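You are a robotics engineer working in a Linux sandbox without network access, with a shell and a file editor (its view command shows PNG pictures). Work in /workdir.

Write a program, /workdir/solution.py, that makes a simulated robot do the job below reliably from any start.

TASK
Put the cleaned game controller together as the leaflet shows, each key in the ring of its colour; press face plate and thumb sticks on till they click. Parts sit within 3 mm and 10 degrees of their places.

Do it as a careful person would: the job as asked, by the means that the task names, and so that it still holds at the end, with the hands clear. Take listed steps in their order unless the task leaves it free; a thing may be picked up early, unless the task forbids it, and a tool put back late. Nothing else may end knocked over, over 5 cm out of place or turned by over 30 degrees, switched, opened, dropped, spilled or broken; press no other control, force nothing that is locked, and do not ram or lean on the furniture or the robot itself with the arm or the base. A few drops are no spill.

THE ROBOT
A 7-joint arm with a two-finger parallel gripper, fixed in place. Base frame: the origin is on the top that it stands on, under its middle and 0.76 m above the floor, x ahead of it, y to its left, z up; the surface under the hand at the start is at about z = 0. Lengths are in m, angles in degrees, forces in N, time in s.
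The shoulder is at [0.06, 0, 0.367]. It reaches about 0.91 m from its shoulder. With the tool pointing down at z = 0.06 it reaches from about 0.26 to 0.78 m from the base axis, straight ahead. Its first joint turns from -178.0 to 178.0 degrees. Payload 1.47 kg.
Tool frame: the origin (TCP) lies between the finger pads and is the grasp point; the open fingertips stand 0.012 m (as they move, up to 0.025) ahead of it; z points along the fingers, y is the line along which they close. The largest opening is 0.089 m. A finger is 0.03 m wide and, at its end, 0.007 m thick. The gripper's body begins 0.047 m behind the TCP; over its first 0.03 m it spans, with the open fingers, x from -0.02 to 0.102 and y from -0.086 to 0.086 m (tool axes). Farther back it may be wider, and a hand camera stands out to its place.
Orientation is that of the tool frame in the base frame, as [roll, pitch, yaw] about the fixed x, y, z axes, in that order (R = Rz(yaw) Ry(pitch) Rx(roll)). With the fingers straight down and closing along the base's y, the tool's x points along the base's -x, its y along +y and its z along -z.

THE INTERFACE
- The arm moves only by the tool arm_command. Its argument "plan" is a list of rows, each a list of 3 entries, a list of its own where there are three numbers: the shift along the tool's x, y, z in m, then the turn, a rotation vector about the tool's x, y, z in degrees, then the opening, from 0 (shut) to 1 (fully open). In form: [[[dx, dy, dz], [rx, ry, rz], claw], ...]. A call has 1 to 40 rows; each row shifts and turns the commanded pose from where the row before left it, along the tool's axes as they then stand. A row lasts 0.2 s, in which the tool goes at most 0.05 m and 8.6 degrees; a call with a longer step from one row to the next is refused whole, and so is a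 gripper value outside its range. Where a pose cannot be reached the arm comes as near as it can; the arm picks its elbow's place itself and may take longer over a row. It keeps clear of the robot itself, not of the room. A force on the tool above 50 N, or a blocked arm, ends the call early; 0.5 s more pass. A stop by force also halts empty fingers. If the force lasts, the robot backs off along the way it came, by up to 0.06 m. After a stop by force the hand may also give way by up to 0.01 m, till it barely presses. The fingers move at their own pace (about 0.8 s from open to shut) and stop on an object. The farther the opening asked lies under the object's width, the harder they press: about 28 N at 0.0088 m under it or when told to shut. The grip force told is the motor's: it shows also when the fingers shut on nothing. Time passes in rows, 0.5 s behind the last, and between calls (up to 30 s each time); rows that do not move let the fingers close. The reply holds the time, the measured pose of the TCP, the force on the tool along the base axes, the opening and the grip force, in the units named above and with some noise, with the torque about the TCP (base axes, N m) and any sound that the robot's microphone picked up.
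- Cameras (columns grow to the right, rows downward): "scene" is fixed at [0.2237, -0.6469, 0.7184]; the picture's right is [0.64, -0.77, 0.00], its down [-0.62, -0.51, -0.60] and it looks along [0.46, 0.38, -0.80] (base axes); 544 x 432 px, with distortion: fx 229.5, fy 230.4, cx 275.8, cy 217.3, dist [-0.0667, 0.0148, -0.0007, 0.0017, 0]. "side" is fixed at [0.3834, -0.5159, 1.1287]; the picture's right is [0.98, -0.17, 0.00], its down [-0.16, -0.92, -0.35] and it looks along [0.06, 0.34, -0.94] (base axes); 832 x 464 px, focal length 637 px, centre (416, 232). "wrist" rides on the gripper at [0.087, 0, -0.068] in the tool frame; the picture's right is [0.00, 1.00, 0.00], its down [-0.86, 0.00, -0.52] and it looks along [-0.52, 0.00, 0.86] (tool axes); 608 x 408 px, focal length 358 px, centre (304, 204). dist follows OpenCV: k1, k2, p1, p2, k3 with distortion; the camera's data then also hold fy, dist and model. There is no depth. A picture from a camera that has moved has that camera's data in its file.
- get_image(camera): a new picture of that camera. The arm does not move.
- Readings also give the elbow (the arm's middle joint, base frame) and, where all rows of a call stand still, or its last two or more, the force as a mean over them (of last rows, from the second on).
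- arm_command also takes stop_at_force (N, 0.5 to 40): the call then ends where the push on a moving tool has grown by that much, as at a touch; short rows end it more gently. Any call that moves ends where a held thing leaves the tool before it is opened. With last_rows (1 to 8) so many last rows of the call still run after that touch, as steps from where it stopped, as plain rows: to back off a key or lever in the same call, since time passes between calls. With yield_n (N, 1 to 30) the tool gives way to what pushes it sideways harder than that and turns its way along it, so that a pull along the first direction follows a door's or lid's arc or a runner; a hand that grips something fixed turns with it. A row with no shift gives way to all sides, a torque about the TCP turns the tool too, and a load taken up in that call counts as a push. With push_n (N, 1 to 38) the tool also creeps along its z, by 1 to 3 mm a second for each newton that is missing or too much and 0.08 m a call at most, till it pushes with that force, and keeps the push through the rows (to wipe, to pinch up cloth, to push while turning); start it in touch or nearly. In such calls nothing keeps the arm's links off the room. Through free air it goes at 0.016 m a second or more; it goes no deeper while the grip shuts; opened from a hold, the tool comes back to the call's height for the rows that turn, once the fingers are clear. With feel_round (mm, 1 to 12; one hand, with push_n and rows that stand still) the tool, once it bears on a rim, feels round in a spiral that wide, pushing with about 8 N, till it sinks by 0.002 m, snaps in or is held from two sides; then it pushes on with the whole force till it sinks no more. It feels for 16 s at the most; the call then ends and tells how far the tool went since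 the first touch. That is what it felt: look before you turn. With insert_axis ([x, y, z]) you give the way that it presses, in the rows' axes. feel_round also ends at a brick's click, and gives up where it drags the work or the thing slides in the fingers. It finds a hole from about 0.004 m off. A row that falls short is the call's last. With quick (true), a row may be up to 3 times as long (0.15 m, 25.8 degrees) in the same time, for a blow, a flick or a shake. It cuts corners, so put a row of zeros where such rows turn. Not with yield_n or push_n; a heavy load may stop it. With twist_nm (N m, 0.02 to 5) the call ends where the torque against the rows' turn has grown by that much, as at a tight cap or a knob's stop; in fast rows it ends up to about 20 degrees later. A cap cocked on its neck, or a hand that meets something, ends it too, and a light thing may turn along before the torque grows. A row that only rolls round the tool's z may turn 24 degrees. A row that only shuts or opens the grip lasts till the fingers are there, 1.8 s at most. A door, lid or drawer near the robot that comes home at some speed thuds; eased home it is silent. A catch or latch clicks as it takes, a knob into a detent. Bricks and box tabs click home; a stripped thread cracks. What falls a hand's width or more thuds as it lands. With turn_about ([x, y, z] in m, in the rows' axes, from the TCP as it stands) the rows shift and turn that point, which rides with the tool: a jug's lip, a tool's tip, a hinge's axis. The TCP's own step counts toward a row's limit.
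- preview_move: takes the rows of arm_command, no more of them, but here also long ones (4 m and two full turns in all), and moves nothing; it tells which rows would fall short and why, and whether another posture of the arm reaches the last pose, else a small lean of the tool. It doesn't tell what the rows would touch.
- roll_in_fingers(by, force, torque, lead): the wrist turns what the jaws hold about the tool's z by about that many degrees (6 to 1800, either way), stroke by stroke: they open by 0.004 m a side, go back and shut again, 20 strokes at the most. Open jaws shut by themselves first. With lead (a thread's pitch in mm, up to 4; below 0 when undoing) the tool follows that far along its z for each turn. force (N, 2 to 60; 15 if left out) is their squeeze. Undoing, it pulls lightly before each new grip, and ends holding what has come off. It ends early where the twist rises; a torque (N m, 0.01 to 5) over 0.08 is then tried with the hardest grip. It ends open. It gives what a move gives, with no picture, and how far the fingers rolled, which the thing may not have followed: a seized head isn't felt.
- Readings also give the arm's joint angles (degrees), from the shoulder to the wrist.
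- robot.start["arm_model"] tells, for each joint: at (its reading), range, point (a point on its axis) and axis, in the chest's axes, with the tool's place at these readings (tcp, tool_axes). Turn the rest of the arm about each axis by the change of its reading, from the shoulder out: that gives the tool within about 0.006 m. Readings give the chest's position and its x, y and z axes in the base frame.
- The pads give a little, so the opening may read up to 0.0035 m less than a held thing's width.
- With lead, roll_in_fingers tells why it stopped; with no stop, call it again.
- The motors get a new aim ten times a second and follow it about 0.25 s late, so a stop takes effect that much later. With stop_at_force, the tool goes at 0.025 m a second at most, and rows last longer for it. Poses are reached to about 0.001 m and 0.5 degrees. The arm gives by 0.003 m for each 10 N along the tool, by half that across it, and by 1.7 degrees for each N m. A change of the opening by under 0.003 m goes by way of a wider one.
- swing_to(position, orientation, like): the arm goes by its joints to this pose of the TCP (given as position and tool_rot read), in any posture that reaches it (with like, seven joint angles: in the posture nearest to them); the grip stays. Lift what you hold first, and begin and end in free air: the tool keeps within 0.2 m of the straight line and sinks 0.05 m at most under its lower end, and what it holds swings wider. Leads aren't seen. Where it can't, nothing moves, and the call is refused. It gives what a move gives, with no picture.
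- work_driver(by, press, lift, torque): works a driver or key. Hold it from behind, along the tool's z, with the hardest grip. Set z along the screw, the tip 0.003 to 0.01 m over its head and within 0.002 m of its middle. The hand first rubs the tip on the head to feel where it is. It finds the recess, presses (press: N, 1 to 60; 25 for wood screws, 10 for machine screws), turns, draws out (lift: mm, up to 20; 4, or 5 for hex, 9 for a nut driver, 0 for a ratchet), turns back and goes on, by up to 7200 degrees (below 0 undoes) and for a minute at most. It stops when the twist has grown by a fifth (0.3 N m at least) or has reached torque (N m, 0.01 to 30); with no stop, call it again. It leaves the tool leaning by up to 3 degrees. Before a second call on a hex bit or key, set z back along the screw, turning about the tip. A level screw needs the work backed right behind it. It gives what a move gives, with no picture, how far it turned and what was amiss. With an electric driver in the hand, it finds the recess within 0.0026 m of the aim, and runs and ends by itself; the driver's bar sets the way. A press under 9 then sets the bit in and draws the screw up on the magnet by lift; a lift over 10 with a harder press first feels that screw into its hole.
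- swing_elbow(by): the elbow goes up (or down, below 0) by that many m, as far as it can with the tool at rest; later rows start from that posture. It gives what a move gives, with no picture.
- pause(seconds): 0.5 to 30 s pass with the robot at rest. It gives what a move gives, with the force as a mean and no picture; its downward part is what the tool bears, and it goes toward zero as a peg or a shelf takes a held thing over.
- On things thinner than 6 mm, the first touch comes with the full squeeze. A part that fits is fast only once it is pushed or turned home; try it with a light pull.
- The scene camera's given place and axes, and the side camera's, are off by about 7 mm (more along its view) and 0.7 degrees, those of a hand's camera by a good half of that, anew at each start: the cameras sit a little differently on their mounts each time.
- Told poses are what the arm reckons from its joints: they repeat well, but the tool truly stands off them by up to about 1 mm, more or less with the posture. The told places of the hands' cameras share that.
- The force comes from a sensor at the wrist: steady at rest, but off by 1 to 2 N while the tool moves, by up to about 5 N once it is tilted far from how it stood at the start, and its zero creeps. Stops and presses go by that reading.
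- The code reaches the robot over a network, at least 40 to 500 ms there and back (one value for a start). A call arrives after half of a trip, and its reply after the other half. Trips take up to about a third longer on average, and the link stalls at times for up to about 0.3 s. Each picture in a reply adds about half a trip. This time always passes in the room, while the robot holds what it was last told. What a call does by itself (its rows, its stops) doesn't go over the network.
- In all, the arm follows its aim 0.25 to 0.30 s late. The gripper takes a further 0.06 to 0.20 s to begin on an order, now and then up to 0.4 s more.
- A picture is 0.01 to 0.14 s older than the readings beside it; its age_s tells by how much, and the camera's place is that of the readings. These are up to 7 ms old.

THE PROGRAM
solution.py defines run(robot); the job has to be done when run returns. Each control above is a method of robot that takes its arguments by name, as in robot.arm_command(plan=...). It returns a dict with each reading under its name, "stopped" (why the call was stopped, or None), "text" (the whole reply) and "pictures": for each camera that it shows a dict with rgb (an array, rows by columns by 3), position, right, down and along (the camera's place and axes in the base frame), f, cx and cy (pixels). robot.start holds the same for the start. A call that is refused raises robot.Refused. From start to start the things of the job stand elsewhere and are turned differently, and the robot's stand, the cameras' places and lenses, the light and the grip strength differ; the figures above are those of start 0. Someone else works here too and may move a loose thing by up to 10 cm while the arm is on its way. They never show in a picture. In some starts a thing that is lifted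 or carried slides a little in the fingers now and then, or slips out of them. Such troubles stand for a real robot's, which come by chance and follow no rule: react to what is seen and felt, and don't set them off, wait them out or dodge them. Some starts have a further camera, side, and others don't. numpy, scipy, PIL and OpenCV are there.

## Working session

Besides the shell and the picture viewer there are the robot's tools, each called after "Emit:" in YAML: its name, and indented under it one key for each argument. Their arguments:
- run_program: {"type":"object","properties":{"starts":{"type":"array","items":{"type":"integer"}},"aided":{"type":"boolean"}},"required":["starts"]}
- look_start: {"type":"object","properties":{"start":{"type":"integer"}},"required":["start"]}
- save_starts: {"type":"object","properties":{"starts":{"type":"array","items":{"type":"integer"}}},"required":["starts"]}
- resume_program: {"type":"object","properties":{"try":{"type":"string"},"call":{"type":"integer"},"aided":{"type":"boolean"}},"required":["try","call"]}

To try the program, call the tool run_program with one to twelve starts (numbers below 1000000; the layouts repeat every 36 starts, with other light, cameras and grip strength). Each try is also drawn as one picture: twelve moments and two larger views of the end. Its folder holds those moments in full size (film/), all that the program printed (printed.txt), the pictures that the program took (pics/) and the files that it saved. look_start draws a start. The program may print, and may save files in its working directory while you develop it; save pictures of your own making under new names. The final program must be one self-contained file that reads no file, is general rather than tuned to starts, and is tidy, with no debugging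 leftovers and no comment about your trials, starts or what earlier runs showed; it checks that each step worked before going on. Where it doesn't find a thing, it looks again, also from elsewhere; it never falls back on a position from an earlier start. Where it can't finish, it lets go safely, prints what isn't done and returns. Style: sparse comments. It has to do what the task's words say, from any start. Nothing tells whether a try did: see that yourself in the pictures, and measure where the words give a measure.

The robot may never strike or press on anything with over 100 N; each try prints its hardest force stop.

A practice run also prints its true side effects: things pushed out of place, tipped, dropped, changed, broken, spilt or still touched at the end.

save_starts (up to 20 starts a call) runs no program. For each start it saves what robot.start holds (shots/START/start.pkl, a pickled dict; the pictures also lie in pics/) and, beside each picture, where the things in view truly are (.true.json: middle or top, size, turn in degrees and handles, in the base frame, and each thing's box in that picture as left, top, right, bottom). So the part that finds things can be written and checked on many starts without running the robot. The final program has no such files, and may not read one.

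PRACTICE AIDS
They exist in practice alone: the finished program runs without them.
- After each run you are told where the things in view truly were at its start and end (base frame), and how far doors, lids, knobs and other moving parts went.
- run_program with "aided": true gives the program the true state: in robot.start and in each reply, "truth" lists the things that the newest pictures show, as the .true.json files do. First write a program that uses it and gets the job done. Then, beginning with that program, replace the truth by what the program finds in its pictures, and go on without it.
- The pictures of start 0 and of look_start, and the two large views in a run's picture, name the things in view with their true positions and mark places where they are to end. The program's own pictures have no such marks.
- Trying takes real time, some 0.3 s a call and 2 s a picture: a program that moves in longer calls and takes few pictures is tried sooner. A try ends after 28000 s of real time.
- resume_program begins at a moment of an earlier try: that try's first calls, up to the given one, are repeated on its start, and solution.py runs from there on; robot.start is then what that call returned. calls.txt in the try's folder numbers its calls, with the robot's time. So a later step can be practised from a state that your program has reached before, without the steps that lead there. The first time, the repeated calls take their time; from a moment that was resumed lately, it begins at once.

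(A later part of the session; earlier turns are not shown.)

View /tmp/m.png

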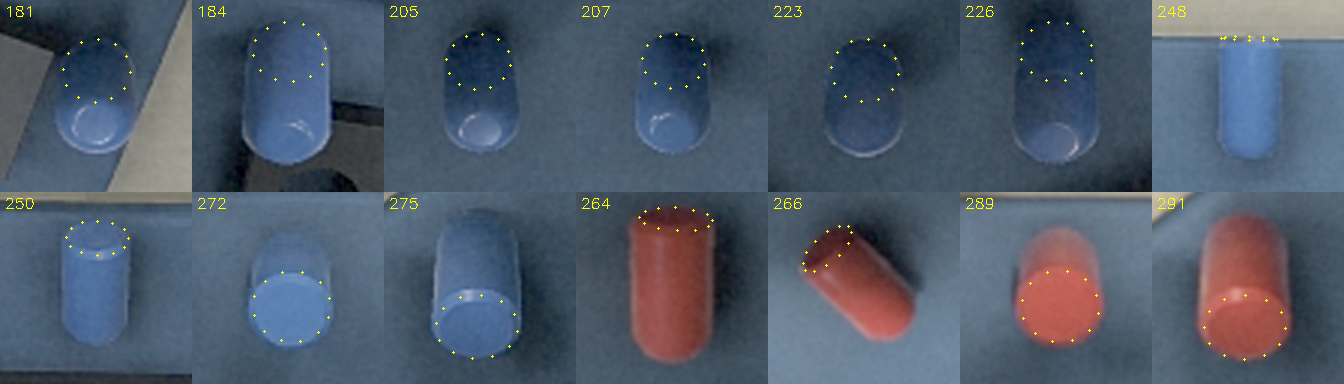

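```bash
cd /workdir && grep -n "self.last" -r src | head; grep -n "def has_caught" -A25 src/*.py; grep -n "class Key" -A70 src/d_parts.py
```

```text
src/d_parts.py:119:        self.last = odds, shading, support(self, up, pictures), up
src/f_job.py:33:    def has_caught(self, part, shell):
src/f_job.py-34-        error = min((offset(shell @ self.at(self.home) @ like, part.pose) for like in self.kind.likes), key=norm)
src/f_job.py-35-        entered = self.home + error[2] < self.entry - 2
src/f_job.py-36-        return part.kind is self.kind and entered and norm(error[:2]) < 2.5 and norm(error[3:]) < 12
src/f_job.py-37-
src/f_job.py-38-    def is_filled(self, shell, picture, white):
src/f_job.py-39-        home = shell @ self.at(self.home)
src/f_job.py-40-        seen = fit(self, home, [picture], (1, 1, 0.1, 0.1, 0.1, 2), (3, 2, 1.5, 1.5))[0]
src/f_job.py-41-        error = offset(home, seen)
src/f_job.py-42-        showing = picture.mask([apply(seen, np.maximum(p, (-np.inf, -np.inf, self.sunk))) for p in self.kind.pieces])
src/f_job.py-43-        off_colour = self.kind.off_colour(tint_of(np.median(picture.rgb[showing], 0), white)) if showing.any() else 1
src/f_job.py-44-        note("sits", self.kind.name, error[[0, 1, 5]], support(self, seen, [picture]), off_colour)
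src/f_job.py-45-        in_place = norm(error[:3]) < 1.7 and abs(error[5]) < 7
src/f_job.py-46-        return in_place and support(self, seen, [picture]) > 0.36 and off_colour < 0.25
src/f_job.py-47-
src/f_job.py-48-
src/f_job.py-49-def seats_for(ring_tints):
src/f_job.py-50-    """The seats in the leaflet's order, each key in the ring of its colour."""
src/f_job.py-51-    keys = min(itertools.permutations(KEYS), key=lambda keys: sum(map(Kind.off_colour, keys, ring_tints)))
src/f_job.py-52-    return [Seat(BATTERY, BAY, BOARD, 8.0, 4.2, BOARD), *(Seat(MOTOR, well, BOARD, 12.0, 4.3, BOARD) for well in WELLS),
src/f_job.py-53-            Seat(CROSS_KEY, CROSS, 17.6, BOARD, BOARD, 17.6),
src/f_job.py-54-            *(Seat(key, ring, 17.7, BOARD, BOARD, 17.7) for key, ring in zip(keys, RINGS)),
src/f_job.py-55-            Seat(PLATE, (0, 0), 32.5, RIM, RIM, RIM),
src/f_job.py-56-            *(Seat(STICK, post, 31.0, 17.4, 17.4, RIM + PLATE_THICK) for post in POSTS)]
src/f_job.py-57-
src/f_job.py-58-
105:class Key(Kind):
106-    """A push key, whose flat foot is told from its dome by the outline, and by its even shade where it shows."""
107-
108-    def shading(self, T, picture):
109-        """How uneven the picture is where the foot would be."""
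110-        disc = level(np.vstack([circle(r, n=int(6 * r)) for r in np.arange(0.5, 4.2, 0.5)]), -self.half)
111-        shifts = level(np.array(list(itertools.product(np.arange(-1.5, 1.6, 0.5), repeat=2))), 0)
112-        shades = np.log(cv2.GaussianBlur(picture.rgb, (0, 0), 0.6) + 20).mean(2)
113-        return sample(shades, picture.project(apply(T, disc + shifts[:, None]))).std(1).min()
114-
115-    def righted(self, T, pictures):
116-        up, down = sorted((fit(self, U, pictures, (2, 2, 0.3, 0.2, 0.2, 5))[0] for U in (T, T @ OVERTURN)), key=lean_of)
117-        odds = support(self, up, pictures) - support(self, down, pictures)
118-        shading = [self.shading(down, p) for p in pictures if down[:3, 2] @ unit(down[:3, 3] - p.eye) > 0.6]
119-        self.last = odds, shading, support(self, up, pictures), up
120-        if lean_of(up) < 45 and shading:
121-            odds += 10 * (np.mean(shading) - 0.04)
122-        return up if odds > 0 else down
123-
124-
125-class Plate(Kind):
126-    """The face plate, which is told by its top alone."""
127-
128-    edges = PLATE_FACE.edges
129-
130-    @staticmethod
131-    def slope(colours):
132-        return Face.slope(colours.min(2, keepdims=True))
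133-
134-    def in_hand(self, held, picture):
135-        slides = sorted(itertools.product((0, 4, -4, 8, -8), (0, 4, -4), (0, 6, -6, 12, -12)), key=norm)
136-        starts = [picture.tool @ nudged(held, (x, 0, z), (0, pitch, 0)) for x, z, pitch in slides]
137-        seen, share = best_fit(self, starts, [picture], (3, 0.2, 3, 0.15, 5, 0.3), (12, 9, 6, 4, 3, 2, 1.5, 1.5), (),
138-                               picture.tool[:3, :3])
139-        note("in hand", offset(held, inv(picture.tool) @ seen), share)
140-        return (inv(picture.tool) @ seen, True) if share > 0.6 else (held, False)
141-
142-
143-KEYS = [Key(f"{colour} key", [lathe((5.0, 0), (5.4, 0.4), (5.4, 17), (3.8, 19.6), (1.6, 20.5))], tint, contrast, 0,
144-            [(0, 0), (0, 90)], [(pose(9.3 * UP), 0, 8.1, 10.8), (pose(10.25 * UP, (90, 0, 0)), 1, 1, 20.5)])
145-        for colour, tint, contrast in (("blue", (-0.36, 0.5), 0.28), ("red", (0.86, -0.09), 0.5),
146-                                       ("yellow", (0.17, -1.07), 0.5), ("green", (-0.64, -0.53), 0.5))]
147-BATTERY = Battery("battery", [block(17.9, 9.9, 13)], (0.41, -0.84), 0.45, 180, [(0, 0), (90, 90), (0, 90)],
148-                  [(pose(7.1 * UP, 90 * UP), 9.9, 5.9, 35.8), (pose(7.1 * UP), 17.9, 5.9, 19.8)], rectangle(17.9, 9.9))
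149-MOTOR = Kind("motor", [lathe((6.8, 0), (8, 1.2), (8, 11.8), (6.9, 13))], (-0.03, 0), 0.13, 0, [(0, 0), (0, 90)],
150-             [(pose(6.5 * UP), 0, 5.3, 16), (pose(6.5 * UP, (90, 0, 0)), 4.8, 4.8, 13)], circle(6.9))
151-CROSS_KEY = Kind("cross key", [block(13.2, 4.45, 20), block(4.45, 13.2, 20)], (-0.04, 0.1), 0.24, 90,
152-                 [(0, 0), (0, 90), (45, 90)],
153-                 [(pose(10.6 * UP), 4.45, 9.4, 26.4), (pose(10.6 * UP, 45 * UP), 6.2, 9.4, 25)], plus(13.2, 4.45))
154-STICK = Kind("thumb stick", [lathe((4.55, 0), (4.55, 17)), lathe((9.4, 17), (9.4, 24.2), (8.8, 24.9))], (-0.04, 0.1),
155-             0.24, 0, [(0, 0), (0, 90), (0, 74.5), (0, 180)],
156-             [(pose(20.6 * UP), 0, 3.6, 18.8), (pose(6 * UP), 0, 6, 9.1)])
157-PLATE = Plate("face plate", [prism(OUTLINE, 0, PLATE_THICK)], (0, 0.01), 0, 360, [(0, 0)],
158-              [(pose((0, 13.5, 4.5), turn * UP), 12, 4.5, 58.2) for turn in (0, 180)])
159-PLATE.solid = skin(OUTLINE, -PLATE.half, PLATE.half, 3)
160-KINDS = [*KEYS, BATTERY, MOTOR, CROSS_KEY, STICK]
161-
162-
163-class Part:
164-    def __init__(self, kind, T, share, sure=False):
165-        self.kind, self.pose, self.share, self.sure = kind, T, share, sure
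166-        self.centre = T[:3, 3]
167-        self.pieces = [apply(T, p) for p in kind.pieces]
168-
169-
170-def tint_of(rgb, white):
171-    logs = np.log(rgb + 8) - np.log(white + 8)
172-    return logs[..., ::2] - logs[..., 1:2]
173-
174-
175-def standing_out(picture, bench, covers):
```

```bash
cd /workdir && cat src/f_job.py
```

```text
# ---------------------------------------------------------------- the job

SURVEY = [(190, 40), (240, -170), (20, -170), (-140, 10)]
WIDER_SURVEY = [(140, 0), (340, -150), (120, -240), (-90, -130), (-230, 40), (-80, 120), (120, 200), (420, -230)]
PLATE_STAGES = [(-182, 0), (60, -170), (200, -170), (180, 7)]
PLATE_SURVEY = [(-70, -110), (-60, 0), (-170, -100), (-290, 0), (-220, 90), (-80, 110), (80, 110),
                (110, -90), (320, -130), (130, -270)]
STAGES = [(0, -68), (130, 0), (170, 0), (0, 85), (80, -160), (180, -160),
          *((x, -94) for x in (-90, -30, 30, 80, 140, 200))]  # at the mat's edge a finger can dip below the part
AIMS = [(0, 0), (0, 0), (1.3, 0), (-1.3, 0), (0, 1.2), (0, -1.2)]
SLIDES = sorted(itertools.product((0, -1.5, 1.5), repeat=3), key=norm)


class Seat:
    """A part's place in the shell, with the heights of its foot where it enters, is let go and is home."""

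    def __init__(self, kind, spot, entry, release, home, hidden_to):
        self.kind, self.spot, self.entry, self.release, self.home = kind, spot, entry, release, home
        self.clicks, self.slope = kind in (PLATE, STICK), kind.slope
        self.sunk = hidden_to - home - kind.half

    def at(self, foot):
        return pose((*self.spot, foot + self.kind.half))

    def edges(self, T, picture):
        """The part's edges that stand clear of the seat."""
        points, normals = self.kind.edges(T, picture)
        showing = apply(inv(T), points)[:, 2] > self.sunk + 2
        return points[showing], normals[showing]

    def has_caught(self, part, shell):
        error = min((offset(shell @ self.at(self.home) @ like, part.pose) for like in self.kind.likes), key=norm)
        entered = self.home + error[2] < self.entry - 2
        return part.kind is self.kind and entered and norm(error[:2]) < 2.5 and norm(error[3:]) < 12

    def is_filled(self, shell, picture, white):
        home = shell @ self.at(self.home)
        seen = fit(self, home, [picture], (1, 1, 0.1, 0.1, 0.1, 2), (3, 2, 1.5, 1.5))[0]
        error = offset(home, seen)
        showing = picture.mask([apply(seen, np.maximum(p, (-np.inf, -np.inf, self.sunk))) for p in self.kind.pieces])
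        off_colour = self.kind.off_colour(tint_of(np.median(picture.rgb[showing], 0), white)) if showing.any() else 1
        note("sits", self.kind.name, error[[0, 1, 5]], support(self, seen, [picture]), off_colour)
        in_place = norm(error[:3]) < 1.7 and abs(error[5]) < 7
        return in_place and support(self, seen, [picture]) > 0.36 and off_colour < 0.25


def seats_for(ring_tints):
    """The seats in the leaflet's order, each key in the ring of its colour."""
    keys = min(itertools.permutations(KEYS), key=lambda keys: sum(map(Kind.off_colour, keys, ring_tints)))
    return [Seat(BATTERY, BAY, BOARD, 8.0, 4.2, BOARD), *(Seat(MOTOR, well, BOARD, 12.0, 4.3, BOARD) for well in WELLS),
            Seat(CROSS_KEY, CROSS, 17.6, BOARD, BOARD, 17.6),
            *(Seat(key, ring, 17.7, BOARD, BOARD, 17.7) for key, ring in zip(keys, RINGS)),
            Seat(PLATE, (0, 0), 32.5, RIM, RIM, RIM),
            *(Seat(STICK, post, 31.0, 17.4, 17.4, RIM + PLATE_THICK) for post in POSTS)]


class Load:
    """The part in the fingers, with its pose in the tool's frame and where it was taken."""

    def __init__(self, kind, width, held, source):
        self.kind, self.width, self.held, self.source = kind, width, held, source

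    def boxes(self):
        points = apply(self.held, self.kind.solid)
        slices = np.round(points[:, 0] / 12)
        return [np.c_[p.min(0), p.max(0)].ravel() for p in (points[slices == k] for k in np.unique(slices))]


class Job:
    def __init__(self, robot):
        self.robot, self.arm = robot, Arm(robot)
        self.mount = CAMERA_MOUNT
        self.bench = self.shell = self.white = self.overview = self.load = self.lost = None
        self.seats, self.filled, self.done, self.loose, self.failed_grasps = [], [], [], [], []
        self.clicks_before = self.searches = 0

    # ------------------------------------------------------------ getting about

    def seated(self):
        return [Part(seat.kind, self.shell @ seat.at(seat.home), 1.0) for seat in self.filled]

    def closed(self):
        return any(seat.kind is PLATE for seat in self.filled)

    def safe_height(self):
        """The height that clears any loose part, and the posts or the sticks on them."""
        return 57.0 if self.closed() else 39.0

    def room(self, without=None, floor=0.0):
        things = [(apply(self.shell, SHELL_SOLID), 0.3)]
        things += [(apply(p.pose, p.kind.solid), 0.7) for p in self.seated()]
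        things += [(apply(p.pose, p.kind.solid), 1.5) for p in self.loose if p is not without]
        return Room(self.bench, things, floor, self.failed_grasps)

    def load_boxes(self):
        return self.load.boxes() if self.load else []

    def above(self, tool, margin=None):
        """The tool raised till the hand and its load are at the height for travel, where the load has room to sag."""
        margin = margin or 10 + (0.13 * self.load.kind.radius if self.load else 0)
        boxes = np.vstack([hand_boxes(self.arm.opening), *self.load_boxes()])
        return nudged(tool, max(0, self.safe_height() + margin - apply(tool, corners(boxes))[:, 2].min()) * UP)

    def rise(self, margin=None):
        tool, high = self.arm.tool, self.above(self.arm.tool, margin)
        if high[2, 3] > tool[2, 3] + 1.5:
            low = nudged(tool, min(14, high[2, 3] - tool[2, 3]) * UP)
            self.arm.follow(line(tool, low, 4) + line(low, high, 12))

    def sidestep(self, high):
        """The shift that takes a raised pose out from under whatever overhangs it."""
        room, boxes = self.room(floor=self.safe_height()), self.load_boxes()

        def gap(shift):
            return min(7, room.clearance(nudged(high, shift), self.arm.opening, boxes))

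        shifts = [way * toward(angle) for way in (0, 15, 30, 45, 60) for angle in range(0, 360, 45)]
        return max(shifts, key=gap) if gap(0) < 2 else shifts[0]

    def lift(self):
        """Raises the hand for travel, by way of a step aside if need be."""
        step = self.sidestep(self.above(self.arm.tool))
        if step.any():
            note("sidestep", step @ self.bench[:3, :3])
            self.rise(margin=4)
            self.arm.straight(nudged(self.arm.tool, step), 5, stop_at_force=4)
        self.rise()

    def hover(self, tool):
        high = self.above(tool)
        self.travel(nudged(high, self.sidestep(high)))

    def travel(self, goal):
        self.lift()
        room = self.room(floor=self.safe_height())
        for posture, wide in itertools.product(postures_for(self.arm, goal, room)[0][:12:4], (False, True)):
            path = route(self.arm, posture, room, self.load_boxes(), wide)
            try:
                for joints in path or ():
                    self.arm.swing(joints)
            except self.robot.Refused as refusal:
                note("refused", self.arm.joints, joints, wide, refusal)
                continue
            if path:
                return
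            note("no route", self.arm.joints, posture, wide)
        raise NoWay("no clear way for the hand")

    def easiest(self, options, room):
        """Of the (cost, pose) options, cheapest first, the pose that is best once the posture counts too."""
        least, best = np.inf, None
        for cost, T in options:
            if cost >= least:
                break
            postures, strain = postures_for(self.arm, T, room)
            for joints in postures[:1]:
                cost += 3 * max(0, strain - 10) + 0.05 * abs(joints[6] - self.arm.joints[6])
                least, best = (cost, T) if cost < least else (least, best)
        if best is None:
            raise NoWay("no free pose for the hand")
        return best

    # ------------------------------------------------------------ looking

    def picture(self):
        data = self.robot.get_image(camera="wrist")["pictures"]["wrist"]
        return Picture(data, self.arm.tool, self.arm.opening, self.mount)

    def look(self, target, distance, heading=None, tilt=OVERHEAD, unlike=()):
        """Takes a picture of the target from the free pose nearest to the wished one, and unlike other pictures."""
        room = self.room(floor=self.safe_height())
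        wish = heading_of(self.arm.tool) if heading is None else heading
        options = []
        for turn, lean in itertools.product(range(-180, 180, 20), (0, 15, 30, 45, -15)):
            tool = tool_pose((0, 0, 0), wish + turn, max(tilt - lean, -25))
            camera = tool @ self.mount
            for extra, aside in itertools.product((0, 40, 90), (0, 0.3, -0.3)):
                eye = target - camera[:3, :3] @ (aside, 0, 1) * (distance + extra)
                alike = max([0] + [0.4 - norm(unit(eye - target) - unit(p.eye - target)) for p in unlike])
                cost = abs(turn) * (0.2 if heading is None else 2) + 2 * abs(lean) + extra + 300 * abs(aside)
                options.append((cost + 2000 * alike, tool, eye))

        def free_options():
            for cost, tool, eye in sorted(options, key=lambda option: option[0]):
                T = nudged(tool, eye - apply(tool, self.mount[:3, 3]))
                if (room.large.query(np.linspace(eye, target, 12)[:-2])[0].min() > 14
                        and min(room.clearance(T, FULL_OPEN), room.clearance(T, 15) + 5) > 10):
                    yield cost, T

        self.travel(self.easiest(free_options(), room))
        if self.arm.asked < FULL_OPEN:
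            self.arm.grip(FULL_OPEN)
        return self.picture()

    def find_bench(self):
        pictures = list(self.robot.start["pictures"].values())
        for last_joint in (None, 0, 120, -120):
            if last_joint is not None:
                self.arm.swing(np.r_[self.arm.joints[:6], last_joint])
                pictures += self.robot.get_image(camera="wrist")["pictures"].values()
            mat, match = find_mat(pictures)
            if match > 0.2:
                self.bench = self.shell = mat @ pose((0, -6, 0))
                return
        raise Trouble("the mat is not in sight")

    def find_shell(self):
        for spot in ((0, 0), (60, -60), (-80, -20), (150, 0)):
            picture = self.look(apply(self.bench, (*spot, 0)), 280, tilt=20)
            shell, share = best_fit(SHELL, shell_guesses(picture), [picture], (9, 9, 6, 0.5, 0.5, 4))
            if share > 0.5:
                self.shell = pose(shell[:3, 3] * (1, 1, 0) + MAT_TOP * UP, (0, 0, bearing(shell[:3, 0])))
                return
        raise Trouble("the shell is not in sight")

    def calibrate(self):
        """Finds how the camera sits on the hand, and the rings' colours, from views of the shell all round."""
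        turns = [(70, 230, OVERHEAD), (80, 160, 0), (150, 160, 0), (220, 160, 0), (290, 160, 0), (290, 190, 25)]
        views, colours = [], []
        loops = [(RIM_POINTS + INNER_RIM) / 2] + [circle(6.7, ring) for ring in RINGS]
        for turn, distance, tilt in turns if self.arm.joints[6] > 0 else turns[::-1]:
            picture = self.look(apply(self.shell, RIM * UP), distance, azimuth(self.shell) + turn, tilt)
            seen, share = best_fit(SHELL, shell_guesses(picture), [picture], (20, 20, 20, 5, 5, 5),
                                   (8, 6, 4, 3, 2, 1.5, 1.5))
            if share > 0.6:
                views.append((picture.tool, inv(seen) @ picture.camera))
                colours.append([picture.colours(apply(seen, level(loop, RIM))) for loop in loops])
        if len(views) < 4:
            raise Trouble("the shell is not seen well enough to calibrate the camera")

        def unpack(x):
            return CAMERA_MOUNT @ pose(x[:3], x[3:6]), nudged(self.shell, x[6:9], (0, 0, x[9]))

        def misfit(x):
            mount, shell = unpack(x)
            errors = [offset(tool @ mount, shell @ camera) / np.repeat([0.3, 0.1], 3) for tool, camera in views]
            return np.concatenate(errors + [x[:3] / 5, x[3:6], [x[8] / 0.7]])

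        self.mount, self.shell = unpack(least_squares(misfit, np.zeros(10), loss="soft_l1").x)
        self.white, *rings = (np.median(np.vstack(samples), 0) for samples in zip(*colours))
        self.bench, self.seats = self.shell, seats_for(tint_of(np.array(rings), self.white))
        note("rings", [s.kind.off_colour(t) * 100 for s, t in zip(self.seats[4:], tint_of(np.array(rings), self.white))])

    def follow_shell(self, picture):
        """Notes how the shell has slid in its jig; once the plate is on, that is what shows."""
        closed = self.closed()
        face, lift = (PLATE, pose((RIM + PLATE.half) * UP)) if closed else (SHELL, np.eye(4))
        hide = [q for p in self.seated() if p.kind is STICK or not closed for q in p.pieces]
        if self.load:
            hide += [apply(picture.tool @ self.load.held, p) for p in self.load.kind.pieces]
        level_shell = nudged(self.shell, (self.bench[2, 3] - self.shell[2, 3]) * UP)
        starts = [level_shell @ lift @ pose((x, y, 0), (0, 0, turn)) for x, y, turn in SLIDES]
        T, share = best_fit(face, starts, [picture], (2, 2, 0.4, 0.001, 0.001, 2), (4, 3, 2, 1.5, 1.5), hide)
        note("shell", offset(self.bench, T @ inv(lift))[[0, 1, 2, 5]], share)
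        if share > 0.6:
            self.shell = T @ inv(lift)
        return share > 0.3

    def scan(self, point, distance, tilt=OVERHEAD):
        """Takes a picture in a search; each failed search shifts and turns the view."""
        if not self.searches:
            return self.look(point, distance, tilt=tilt)
        heading = azimuth(self.bench) + 180 + 100 * self.searches
        return self.look(point + 35 * toward(137 * self.searches), distance, heading, tilt)

    def find_plate(self):
        last_seen = [p.centre for p in self.loose if p.kind is PLATE]
        self.loose = [p for p in self.loose if p.kind is not PLATE]
        for point in last_seen + [apply(self.bench, (*spot, 0)) for spot in PLATE_STAGES + PLATE_SURVEY]:
            with contextlib.suppress(NoWay):
                plate = plate_in(self.scan(point, 240, 25), self.bench, self.white)
                if plate:
                    self.loose.append(plate)
                    self.searches = 0
                    return plate
        self.searches += 1
        raise Trouble("the face plate is not in sight")

    def covers(self):
        plates = [p for p in self.loose if p.kind is PLATE]
        return [*(apply(self.bench, q) for q in (*FURNISHINGS, *JIG, SCALE)), *ROBOT_BASE,
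                apply(self.shell, prism(OUTLINE, 0, RIM)), *(q for p in self.seated() + plates for q in p.pieces)]

    def survey(self, spot):
        """Notes the parts round a spot."""
        picture = self.scan(apply(self.bench, (*spot, 0)), 300)
        for part in recognise([picture], self.bench, self.white, self.covers()):
            twins = [p for p in self.loose if norm(p.centre - part.centre) < 12 and p.kind is not PLATE]
< truncated lines 291-364 >
...ce(source @ plan.tool, plan.width + WIDE_GAP) > 0.5
        self.failed_grasps.append(source @ plan.tool)
        arm.grip(plan.width + (WIDE_GAP if roomy else NARROW_GAP))
        self.hover(source @ plan.tool)
        self.loose.remove(part)
        picture = self.picture()
        seen = fit(kind, source, [picture], (2, 2, 0.05, 0.05, 0.05, 3 if kind.period else 0.05))[0]
        note("hover", offset(source, seen)[[0, 1, 5]], support(kind, seen, [picture]))
        if support(kind, seen, [picture]) < 0.2 or norm(offset(source, seen)[:3]) > 3:
            raise Trouble(f"the {kind.name} is no longer where it was seen")
        self.loose.append(part)
        grasp = seen @ plan.tool
        near = nudged(grasp, 22 * UP)
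        if arm.follow(line(arm.tool, near, 5) + line(near, nudged(grasp, -0.5 * UP), 2), stop_at_force=5):
            if arm.tool[2, 3] > grasp[2, 3] + np.clip(0.25 * plan.span, 1, 2.5):
                raise Trouble(f"the fingers met something beside the {kind.name}")
        elif arm.tool[2, 3] > grasp[2, 3] + 0.6:
            arm.straight(grasp, 0.5, stop_at_force=4)
        arm.grip(max(0, plan.width - 9))
        note("gripped", arm.opening, offset(grasp, arm.tool)[:3])
        if not -3.5 < arm.opening - plan.width < 2.5:
            raise Trouble(f"the fingers missed the {kind.name}")
        held = inv(plan.tool)
        self.load = Load(kind, plan.width, nudged(held, offset(held, inv(arm.tool) @ seen)[:3] * (1, 0, 1)), seen)
        self.loose.remove(part)
        self.failed_grasps, self.lost = [], None

    def let_go(self):
        self.arm.grip(max(self.arm.opening, self.load.width if self.load else 0) + NARROW_GAP)
        self.load = None
        self.rise()

    def stages(self, kind):
        """Free places to set a part down, each with a cost, the best first."""
        taken = cKDTree(np.vstack([ROBOT_BASE[0] * (1, 1, 0)] + [apply(p.pose, p.kind.solid) for p in self.loose]))
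        stages = []
        for spot in apply(self.bench, level(np.array(PLATE_STAGES if kind is PLATE else STAGES), 0)):
            stage = pose((*spot[:2], ground_at(self.bench, spot)), bearing(self.bench[:3, 0]) * UP)
            free = taken.query(apply(stage @ kind.rests[0], kind.solid))[0].min()
            if free > 10:
                cramped = max(0, 30 - free) + 0.1 * max(0, 400 - norm(spot))
                stages.append((stage, cramped + 0.02 * norm(spot - self.shell[:3, 3])))
        return sorted(stages, key=lambda option: option[1])

    def set_down(self, goal):
        tool = goal @ inv(self.load.held)
        self.travel(self.above(tool))
        near = nudged(tool, 10 * UP)
        self.arm.follow(line(self.arm.tool, near, 4) + line(near, nudged(tool, -6 * UP), 1), stop_at_force=4)
        self.loose.append(Part(self.load.kind, goal, 1.0, True))
        self.let_go()

    def restage(self, part):
        """Stands a part up at a free place, or else lays it there so that it can be stood up later."""
        kind, room, stages = part.kind, self.room(part), self.stages(part.kind)
        carry = Carry(self.arm, kind, part.pose, ANY_HOLDS, room)
        upright = [(stage @ kind.rests[0], cost) for stage, cost in stages]
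        plan = carry.to(upright, room)
        least = plan.cost if plan else np.inf
        sides = [rest for rest in kind.rests if 45 < lean_of(rest) < 135 and lean_of(part.pose) > 45]
        for tries, (turn, (stage, cost)) in enumerate(itertools.product((-90, 180, -135, -45, 135, 0, 90), stages[:3])):
            if not sides or least < 120 + 20 * tries:
                break
            between = stage @ pose(turn=turn * UP) @ sides[0]
            onward = [goal for goal in upright if norm(offset(goal[0], between)[:3]) > 45]
            first = carry.to([(between, cost)], room)
            second = first and Carry(self.arm, kind, between, ANY_HOLDS, room).to(onward, room)
            if second and first.cost + second.cost < least:
                least, plan = first.cost + second.cost, first
        anyhow = [(stage @ pose(turn=turn * UP) @ kind.grounded(inv(self.bench) @ part.pose), cost)
                  for stage, cost in stages[:3] for turn in range(0, 360, 180 if kind is PLATE else 45)]
        if least > 200:
            plan = min(filter(None, (plan, carry.to(anyhow, room))), key=lambda plan: plan.cost, default=None)
        if plan:
            note("restage", kind.name, lean_of(part.pose), lean_of(plan.goal), inv(plan.tool)[:3, 3], plan.span,
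                 apply(inv(self.bench), plan.goal[:3, 3]), plan.cost, least)
            self.pick(part, plan)
            self.set_down(plan.goal)
        self.failed_grasps = []
        return plan is not None

    def insert(self, seat, local):
        """Lowers the load into its seat; where it lands on the edge, circles a little, then looks and aims anew."""
        arm, load = self.arm, self.load
        gripped = load.held
        inside = max(seat.entry - 3.5, seat.release + 0.5) if seat.kind is not PLATE else seat.entry - 8

        def foot():
            return apply(inv(self.shell) @ arm.tool @ load.held, -load.kind.half * UP)[2]

        self.travel(self.above(self.shell @ local @ inv(load.held)))
        for aim in AIMS:
            picture = self.picture()
            load.held, sure = load.kind.in_hand(gripped, picture)
            if not sure:
                raise Trouble(f"the {load.kind.name} has slid in the fingers")
            if not self.follow_shell(picture) and load.kind is not PLATE:
                raise Trouble("the shell is no longer in its jig")
            tool = self.shell @ local @ inv(load.held) @ pose((*aim, 0))
            arm.straight(nudged(tool, (seat.entry + 4 - seat.release) * UP), 5, stop_at_force=5)
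            arm.straight(nudged(tool, -3 * UP), 1, stop_at_force=4)
            note("down", offset(tool, arm.tool)[:2] @ tool[:2, :2], foot(), inside)
            for radius in (0.7, 1.2):
                if foot() > inside:
                    middle = nudged(tool, (arm.tool[2, 3] - tool[2, 3]) * UP)
                    arm.push(4, [nudged(middle, radius * toward(a)) for a in range(0, 361, 45)] + [middle] * 3)
                    note("circled", offset(tool, arm.tool)[:2] @ tool[:2, :2], foot())
            entered = foot() <= inside
            if entered and seat.clicks and not self.clicked():
                with contextlib.suppress(Trouble):
                    self.press_home((7, 11, 15))
                entered = foot() < seat.home + 5.5
            if entered or self.clicked():
                return
            self.rise()
        raise Trouble(f"the {load.kind.name} does not go into its place")

    def clicked(self):
        return self.arm.clicks > self.clicks_before

    def press_home(self, forces):
        """Pushes down ever harder till something clicks, and then on to the stop."""
        clicks = self.arm.clicks
        for force in forces:
            self.arm.push(force, [self.arm.tool] * 10)
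            note("push", force, self.arm.tool[2, 3], self.arm.reply.get("heard"), self.arm.reply["contact_force"])
            if self.arm.clicks > clicks:
                self.arm.push(force, [self.arm.tool] * 10)
                note("on", self.arm.tool[2, 3], self.arm.reply["contact_force"])
                break

    def touch(self, top, room, shift=(0, 0, 0)):
        """Sets the shut fingertips on a point, so that they also have room to go on by the shift."""
        poses = [tool_pose(top, heading) @ pose((aside, 0, -tip_reach(0) - 2))
                 for heading in range(0, 360, 15) for aside in (0, 8, -8)]
        gaps = [min(room.clearance(T, 0), room.clearance(nudged(T, shift), 0), 3) for T in poses]
        options = [(norm((T[:3, 3] - top)[:2]) - 20 * gap, T) for gap, T in zip(gaps, poses) if gap > 0]
        tool = self.easiest(sorted(options, key=lambda option: option[0]), room)
        self.arm.grip(0)
        if self.arm.opening > 3:
            raise Trouble("something is between the fingers")
        self.travel(self.above(nudged(tool, 12 * UP)))
        self.arm.straight(nudged(tool, -5 * UP), 1.5, stop_at_force=4)

    def press(self, seat, forces):
        """Presses on the seat's part with shut fingers."""
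        spot = (0, 25) if seat.kind is PLATE else seat.spot
        self.touch(apply(self.shell, (*spot, seat.home + 2 * seat.kind.half)), self.room())
        self.press_home(forces)
        self.rise()

    def drag(self, part):
        """Slides a part that no hold fits, under the shut fingertips, to the freest place near it."""
        room, body = self.room(part), apply(part.pose, part.kind.solid)
        top = body[body[:, 2] > body[:, 2].max() - 1].mean(0)
        obstacles = cKDTree(room.points.T[room.points[2] > body[:, 2].min() + 2])

        def crowding(shift):
            gaps = [obstacles.query(body + k * shift)[0] for k in (0.25, 0.5, 0.75, 1)]
            return np.mean(1 / (gaps[-1] + 2)) + np.mean(np.array(gaps) < 1.3)

        shifts = sorted((way * toward(angle) for way in (9, 16, 24) for angle in range(0, 360, 15)), key=crowding)
        for shift in shifts[:20]:
            with contextlib.suppress(NoWay):
                self.touch(top, room, shift)
                note("drag", apply(inv(self.bench), top), shift @ self.bench[:3, :3], crowding(shift), crowding(0 * shift))
                self.arm.push(3, line(self.arm.tool, nudged(self.arm.tool, shift), 1.5))
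                return self.rise()

    def recover(self):
        """Gets the hand up and empty; a load goes to a free place, or else back where it was taken."""
        load = self.load
        if not load or self.arm.opening < load.width - 4:
            self.load, self.lost = None, load.kind if load else self.lost
            return self.let_go()
        self.rise()
        room = self.room()
        for stage, _ in self.stages(load.kind):
            tools = [stage @ load.kind.rests[0] @ like @ inv(load.held) for like in load.kind.likes]
            free = [(0, T) for T in filter(workable, tools)
                    if room.clearance(nudged(T, 2 * UP), load.width + NARROW_GAP) > 1.5]
            with contextlib.suppress(NoWay):
                return self.set_down(self.easiest(free, room) @ load.held)
        self.set_down(load.source)

    def clear_shell(self):
        """Takes a lost part off the shell, unless it has dropped into a seat of its own."""
        self.loose = [p for p in self.loose if p.kind is not self.lost or norm(p.centre - self.shell[:3, 3]) > 120]
        part = self.find_fallen(self.lost)
        if part:
            seats = [s for s in self.seats if s not in self.filled and s.has_caught(part, self.shell)]
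            self.filled += seats
            self.loose += [] if seats else [part]
            if not seats and not self.restage(part):
                self.drag(part)
                raise Trouble(f"the fingers cannot get at the {part.kind.name} on the shell")
        self.lost = None

    def fetch(self, seat):
        """Takes up a part for the seat, after moving it or its neighbours if need be; gives its pose in the shell."""
        kind = seat.kind
        for moved in range(5):
            part = self.locate(kind)
            note("found", kind.name, apply(inv(self.bench), part.centre), lean_of(part.pose), part.share)
            carry = Carry(self.arm, kind, part.pose, STRAIGHT_HOLDS, self.room(part))
            plan = lean_of(part.pose) < 3 and carry.to([(self.shell @ seat.at(seat.release), 0)], self.room())
            if plan and (plan.cost < 70 or moved):
                note("hold", inv(plan.tool)[:3, 3], lean_of(plan.tool) - 180, plan.width, plan.span, plan.cost)
                self.pick(part, plan)
                return inv(self.shell) @ plan.goal
            neighbours = [p for p in self.loose if p is not part and norm(p.centre - part.centre) < kind.radius + 45]
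            if not self.restage(part) and not any(self.restage(p) for p in neighbours) and not plan:
                self.drag(part)
                break
        raise Trouble(f"the fingers cannot get at the {kind.name}")

    def fill(self, seat):
        def silent():
            return seat.clicks and seat not in self.done and not self.clicked()

        if self.lost:
            self.clear_shell()
        if seat not in self.filled:
            if seat.kind is PLATE:
                self.review(self.seats[:-3])
            local, self.clicks_before = self.fetch(seat), self.arm.clicks
            self.insert(seat, local)
            self.filled.append(seat)
            self.let_go()
        if silent():
            self.press(seat, (15, 20, 25))
        if not self.sits(seat):
            self.press(seat, (18 if seat.clicks else 8,))
            if not self.sits(seat):
                self.filled.remove(seat)
                self.lost = seat.kind
                self.done = [other for other in self.done if other is not seat]
                raise Trouble(f"the {seat.kind.name} is not in its place")
        if silent():
            print(f"The {seat.kind.name} looks home, but no click was heard.")
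        self.done.append(seat)

    def review(self, seats):
        """Looks over the seats again and sees to any that is in doubt."""
        picture = self.look(apply(self.shell, RIM * UP), 210, tilt=10)
        self.follow_shell(picture)
        for seat in [seat for seat in seats if not seat.is_filled(self.shell, picture, self.white)]:
            self.persist(self.fill, seat)

    def persist(self, step, *details):
        """Does a step, and again after any trouble."""
        for attempt in range(8):
            try:
                if attempt:
                    self.recover()
                return step(*details)
            except (Trouble, self.robot.Refused) as trouble:
                note("TROUBLE", trouble)
                reason = trouble
        raise GivenUp(reason)

    def prepare(self):
        self.find_bench()
        self.find_shell()
        self.calibrate()
        self.overview = self.look_over_shell()
        self.find_plate()
        for spot in SURVEY[::-1]:
            self.survey(spot)

    def assemble(self):
        self.persist(self.prepare)
        for seat in self.seats:
            self.persist(self.fill, seat)
        self.persist(self.review, self.seats[-3:])
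        self.persist(self.look, apply(self.bench, (110, 0, 0)), 320)

    def give_up(self, reason):
        with contextlib.suppress(Trouble, self.robot.Refused):
            self.recover()
        with contextlib.suppress(Trouble, self.robot.Refused):
            self.let_go()
        missing = [seat.kind.name for seat in self.seats if seat not in self.done]
        print(f"Stopped: {reason}. Not in place: {', '.join(missing) or 'nothing' if self.seats else 'all parts'}.")


def run(robot):
    job = Job(robot)
    try:
        job.assemble()
    except GivenUp as reason:
        job.give_up(reason)
```

```bash
cd /workdir && sed -n 286,368p src/f_job.py; grep -n "righted\|def tumbled" src/*.py
```

```text
    def survey(self, spot):
        """Notes the parts round a spot."""
        picture = self.scan(apply(self.bench, (*spot, 0)), 300)
        for part in recognise([picture], self.bench, self.white, self.covers()):
            twins = [p for p in self.loose if norm(p.centre - part.centre) < 12 and p.kind is not PLATE]
            if all(not p.sure and p.share < part.share for p in twins):
                self.loose = [p for p in self.loose if p not in twins] + [part]

    def inspect(self, point):
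        """Looks closely from two sides, notes what lies round the point and gives the parts that are sure."""
        pictures = [self.look(point, 150, tilt=25)]
        pictures.append(self.look(point, 140, tilt=-5, unlike=pictures))
        known = [p for p in self.loose if p.sure and p.kind is not PLATE and norm((p.centre - point)[:2]) < 45]
        found = recognise(pictures, self.bench, self.white, self.covers(), lambda p: norm((p - point)[:2]) < 65, known)
        found = [Part(p.kind, p.kind.righted(likelier_way_round(p, known, self.bench), pictures), p.share,
                      sure=p.share > (0.29 if self.searches else 0.36)) for p in found]
        self.loose = [p for p in self.loose if p.kind is PLATE or norm((p.centre - point)[:2]) > 45
                      and all(norm(p.centre - q.centre) > 12 for q in found)] + found
        return [p for p in found if p.sure]

    def locate(self, kind):
        if kind is PLATE:
            return self.find_plate()
        here = apply(inv(self.bench), self.arm.tool[:3, 3])[:2]
        for spot in [None, tuple(here)] + sorted(SURVEY, key=lambda spot: norm(spot - here)) + WIDER_SURVEY:
            if spot:
                with contextlib.suppress(NoWay):
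                    self.survey(spot)
            for lead in sorted((p for p in self.loose if p.kind is kind), key=lambda p: -p.share):
                with contextlib.suppress(NoWay):
                    found = [p for p in self.inspect(lead.centre) if p.kind is kind]
                    if found:
                        self.searches = 0
                        return min(found, key=lambda p: norm(p.centre - lead.centre))
        self.searches += 1
        self.lost = kind
        raise Trouble(f"no {kind.name} is in sight")

    def look_over_shell(self):
        return self.look(apply(self.shell, RIM * UP), 240)

    def find_fallen(self, kind):
        """Looks for a lost part on the shell, where that differs from how it last looked."""
        self.arm.grip(FULL_OPEN)
        self.travel(self.overview.tool)
        picture, z = self.picture(), MAT_TOP + RIM + PLATE_THICK * self.closed()
        if kind is PLATE:
            return plate_in(picture, self.bench, self.white)
        differs = difference(picture, self.overview, z)
        differs *= picture.mask([apply(self.shell, prism(rectangle(100, 65), 0, 30))])
        for point in changes(picture, differs, z)[:3]:
            pictures = [self.scan(point, 150, 25)]
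            for _ in range(2):
                pictures.append(self.look(point, 150, tilt=0, unlike=pictures))
            part = tumbled(kind, pictures, picture.eye, point, self.white)
            note("fallen", kind.name, *([apply(inv(self.bench), part.centre), lean_of(part.pose), part.share] if part else []))
            if part and part.share > 0.3 and np.median(differs[picture.mask(part.pieces)]) > 0.13 \
                    and not sunk_in_board(part.kind, inv(self.shell) @ part.pose):
                self.follow_shell(pictures[0])
                self.searches = 0
                return part

    def sits(self, seat):
        """Whether two of up to four views show the seat's part at home."""
        pictures, votes = [], 0
        while votes < 2 and len(pictures) - votes < 3:
            pictures.append(self.look(apply(self.shell, (*seat.spot, RIM)), 170 if seat.kind is PLATE else 150, tilt=0,
                                      unlike=pictures) if pictures else self.look_over_shell())
            self.follow_shell(pictures[-1])
            votes += seat.is_filled(self.shell, pictures[-1], self.white)
        if votes == 2:
            self.overview = pictures[0]
        return votes == 2

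    # ------------------------------------------------------------ handling

    def pick(self, part, plan):
        arm, kind, source = self.arm, part.kind, plan.source
        roomy = self.room(part).clearance(source @ plan.tool, plan.width + WIDE_GAP) > 0.5
        self.failed_grasps.append(source @ plan.tool)
        arm.grip(plan.width + (WIDE_GAP if roomy else NARROW_GAP))
        self.hover(source @ plan.tool)
        self.loose.remove(part)
src/d_parts.py:73:    def righted(self, T, pictures):
src/d_parts.py:94:    def righted(self, T, pictures):
src/d_parts.py:115:    def righted(self, T, pictures):
src/d_parts.py:371:def tumbled(kind, pictures, eye, point, white):
src/d_parts.py:383:            found.append(Part(kind, kind.righted(T, pictures), likeness(kind, T, pictures, white), True))
src/f_job.py:300:        found = [Part(p.kind, p.kind.righted(likelier_way_round(p, known, self.bench), pictures), p.share,
```

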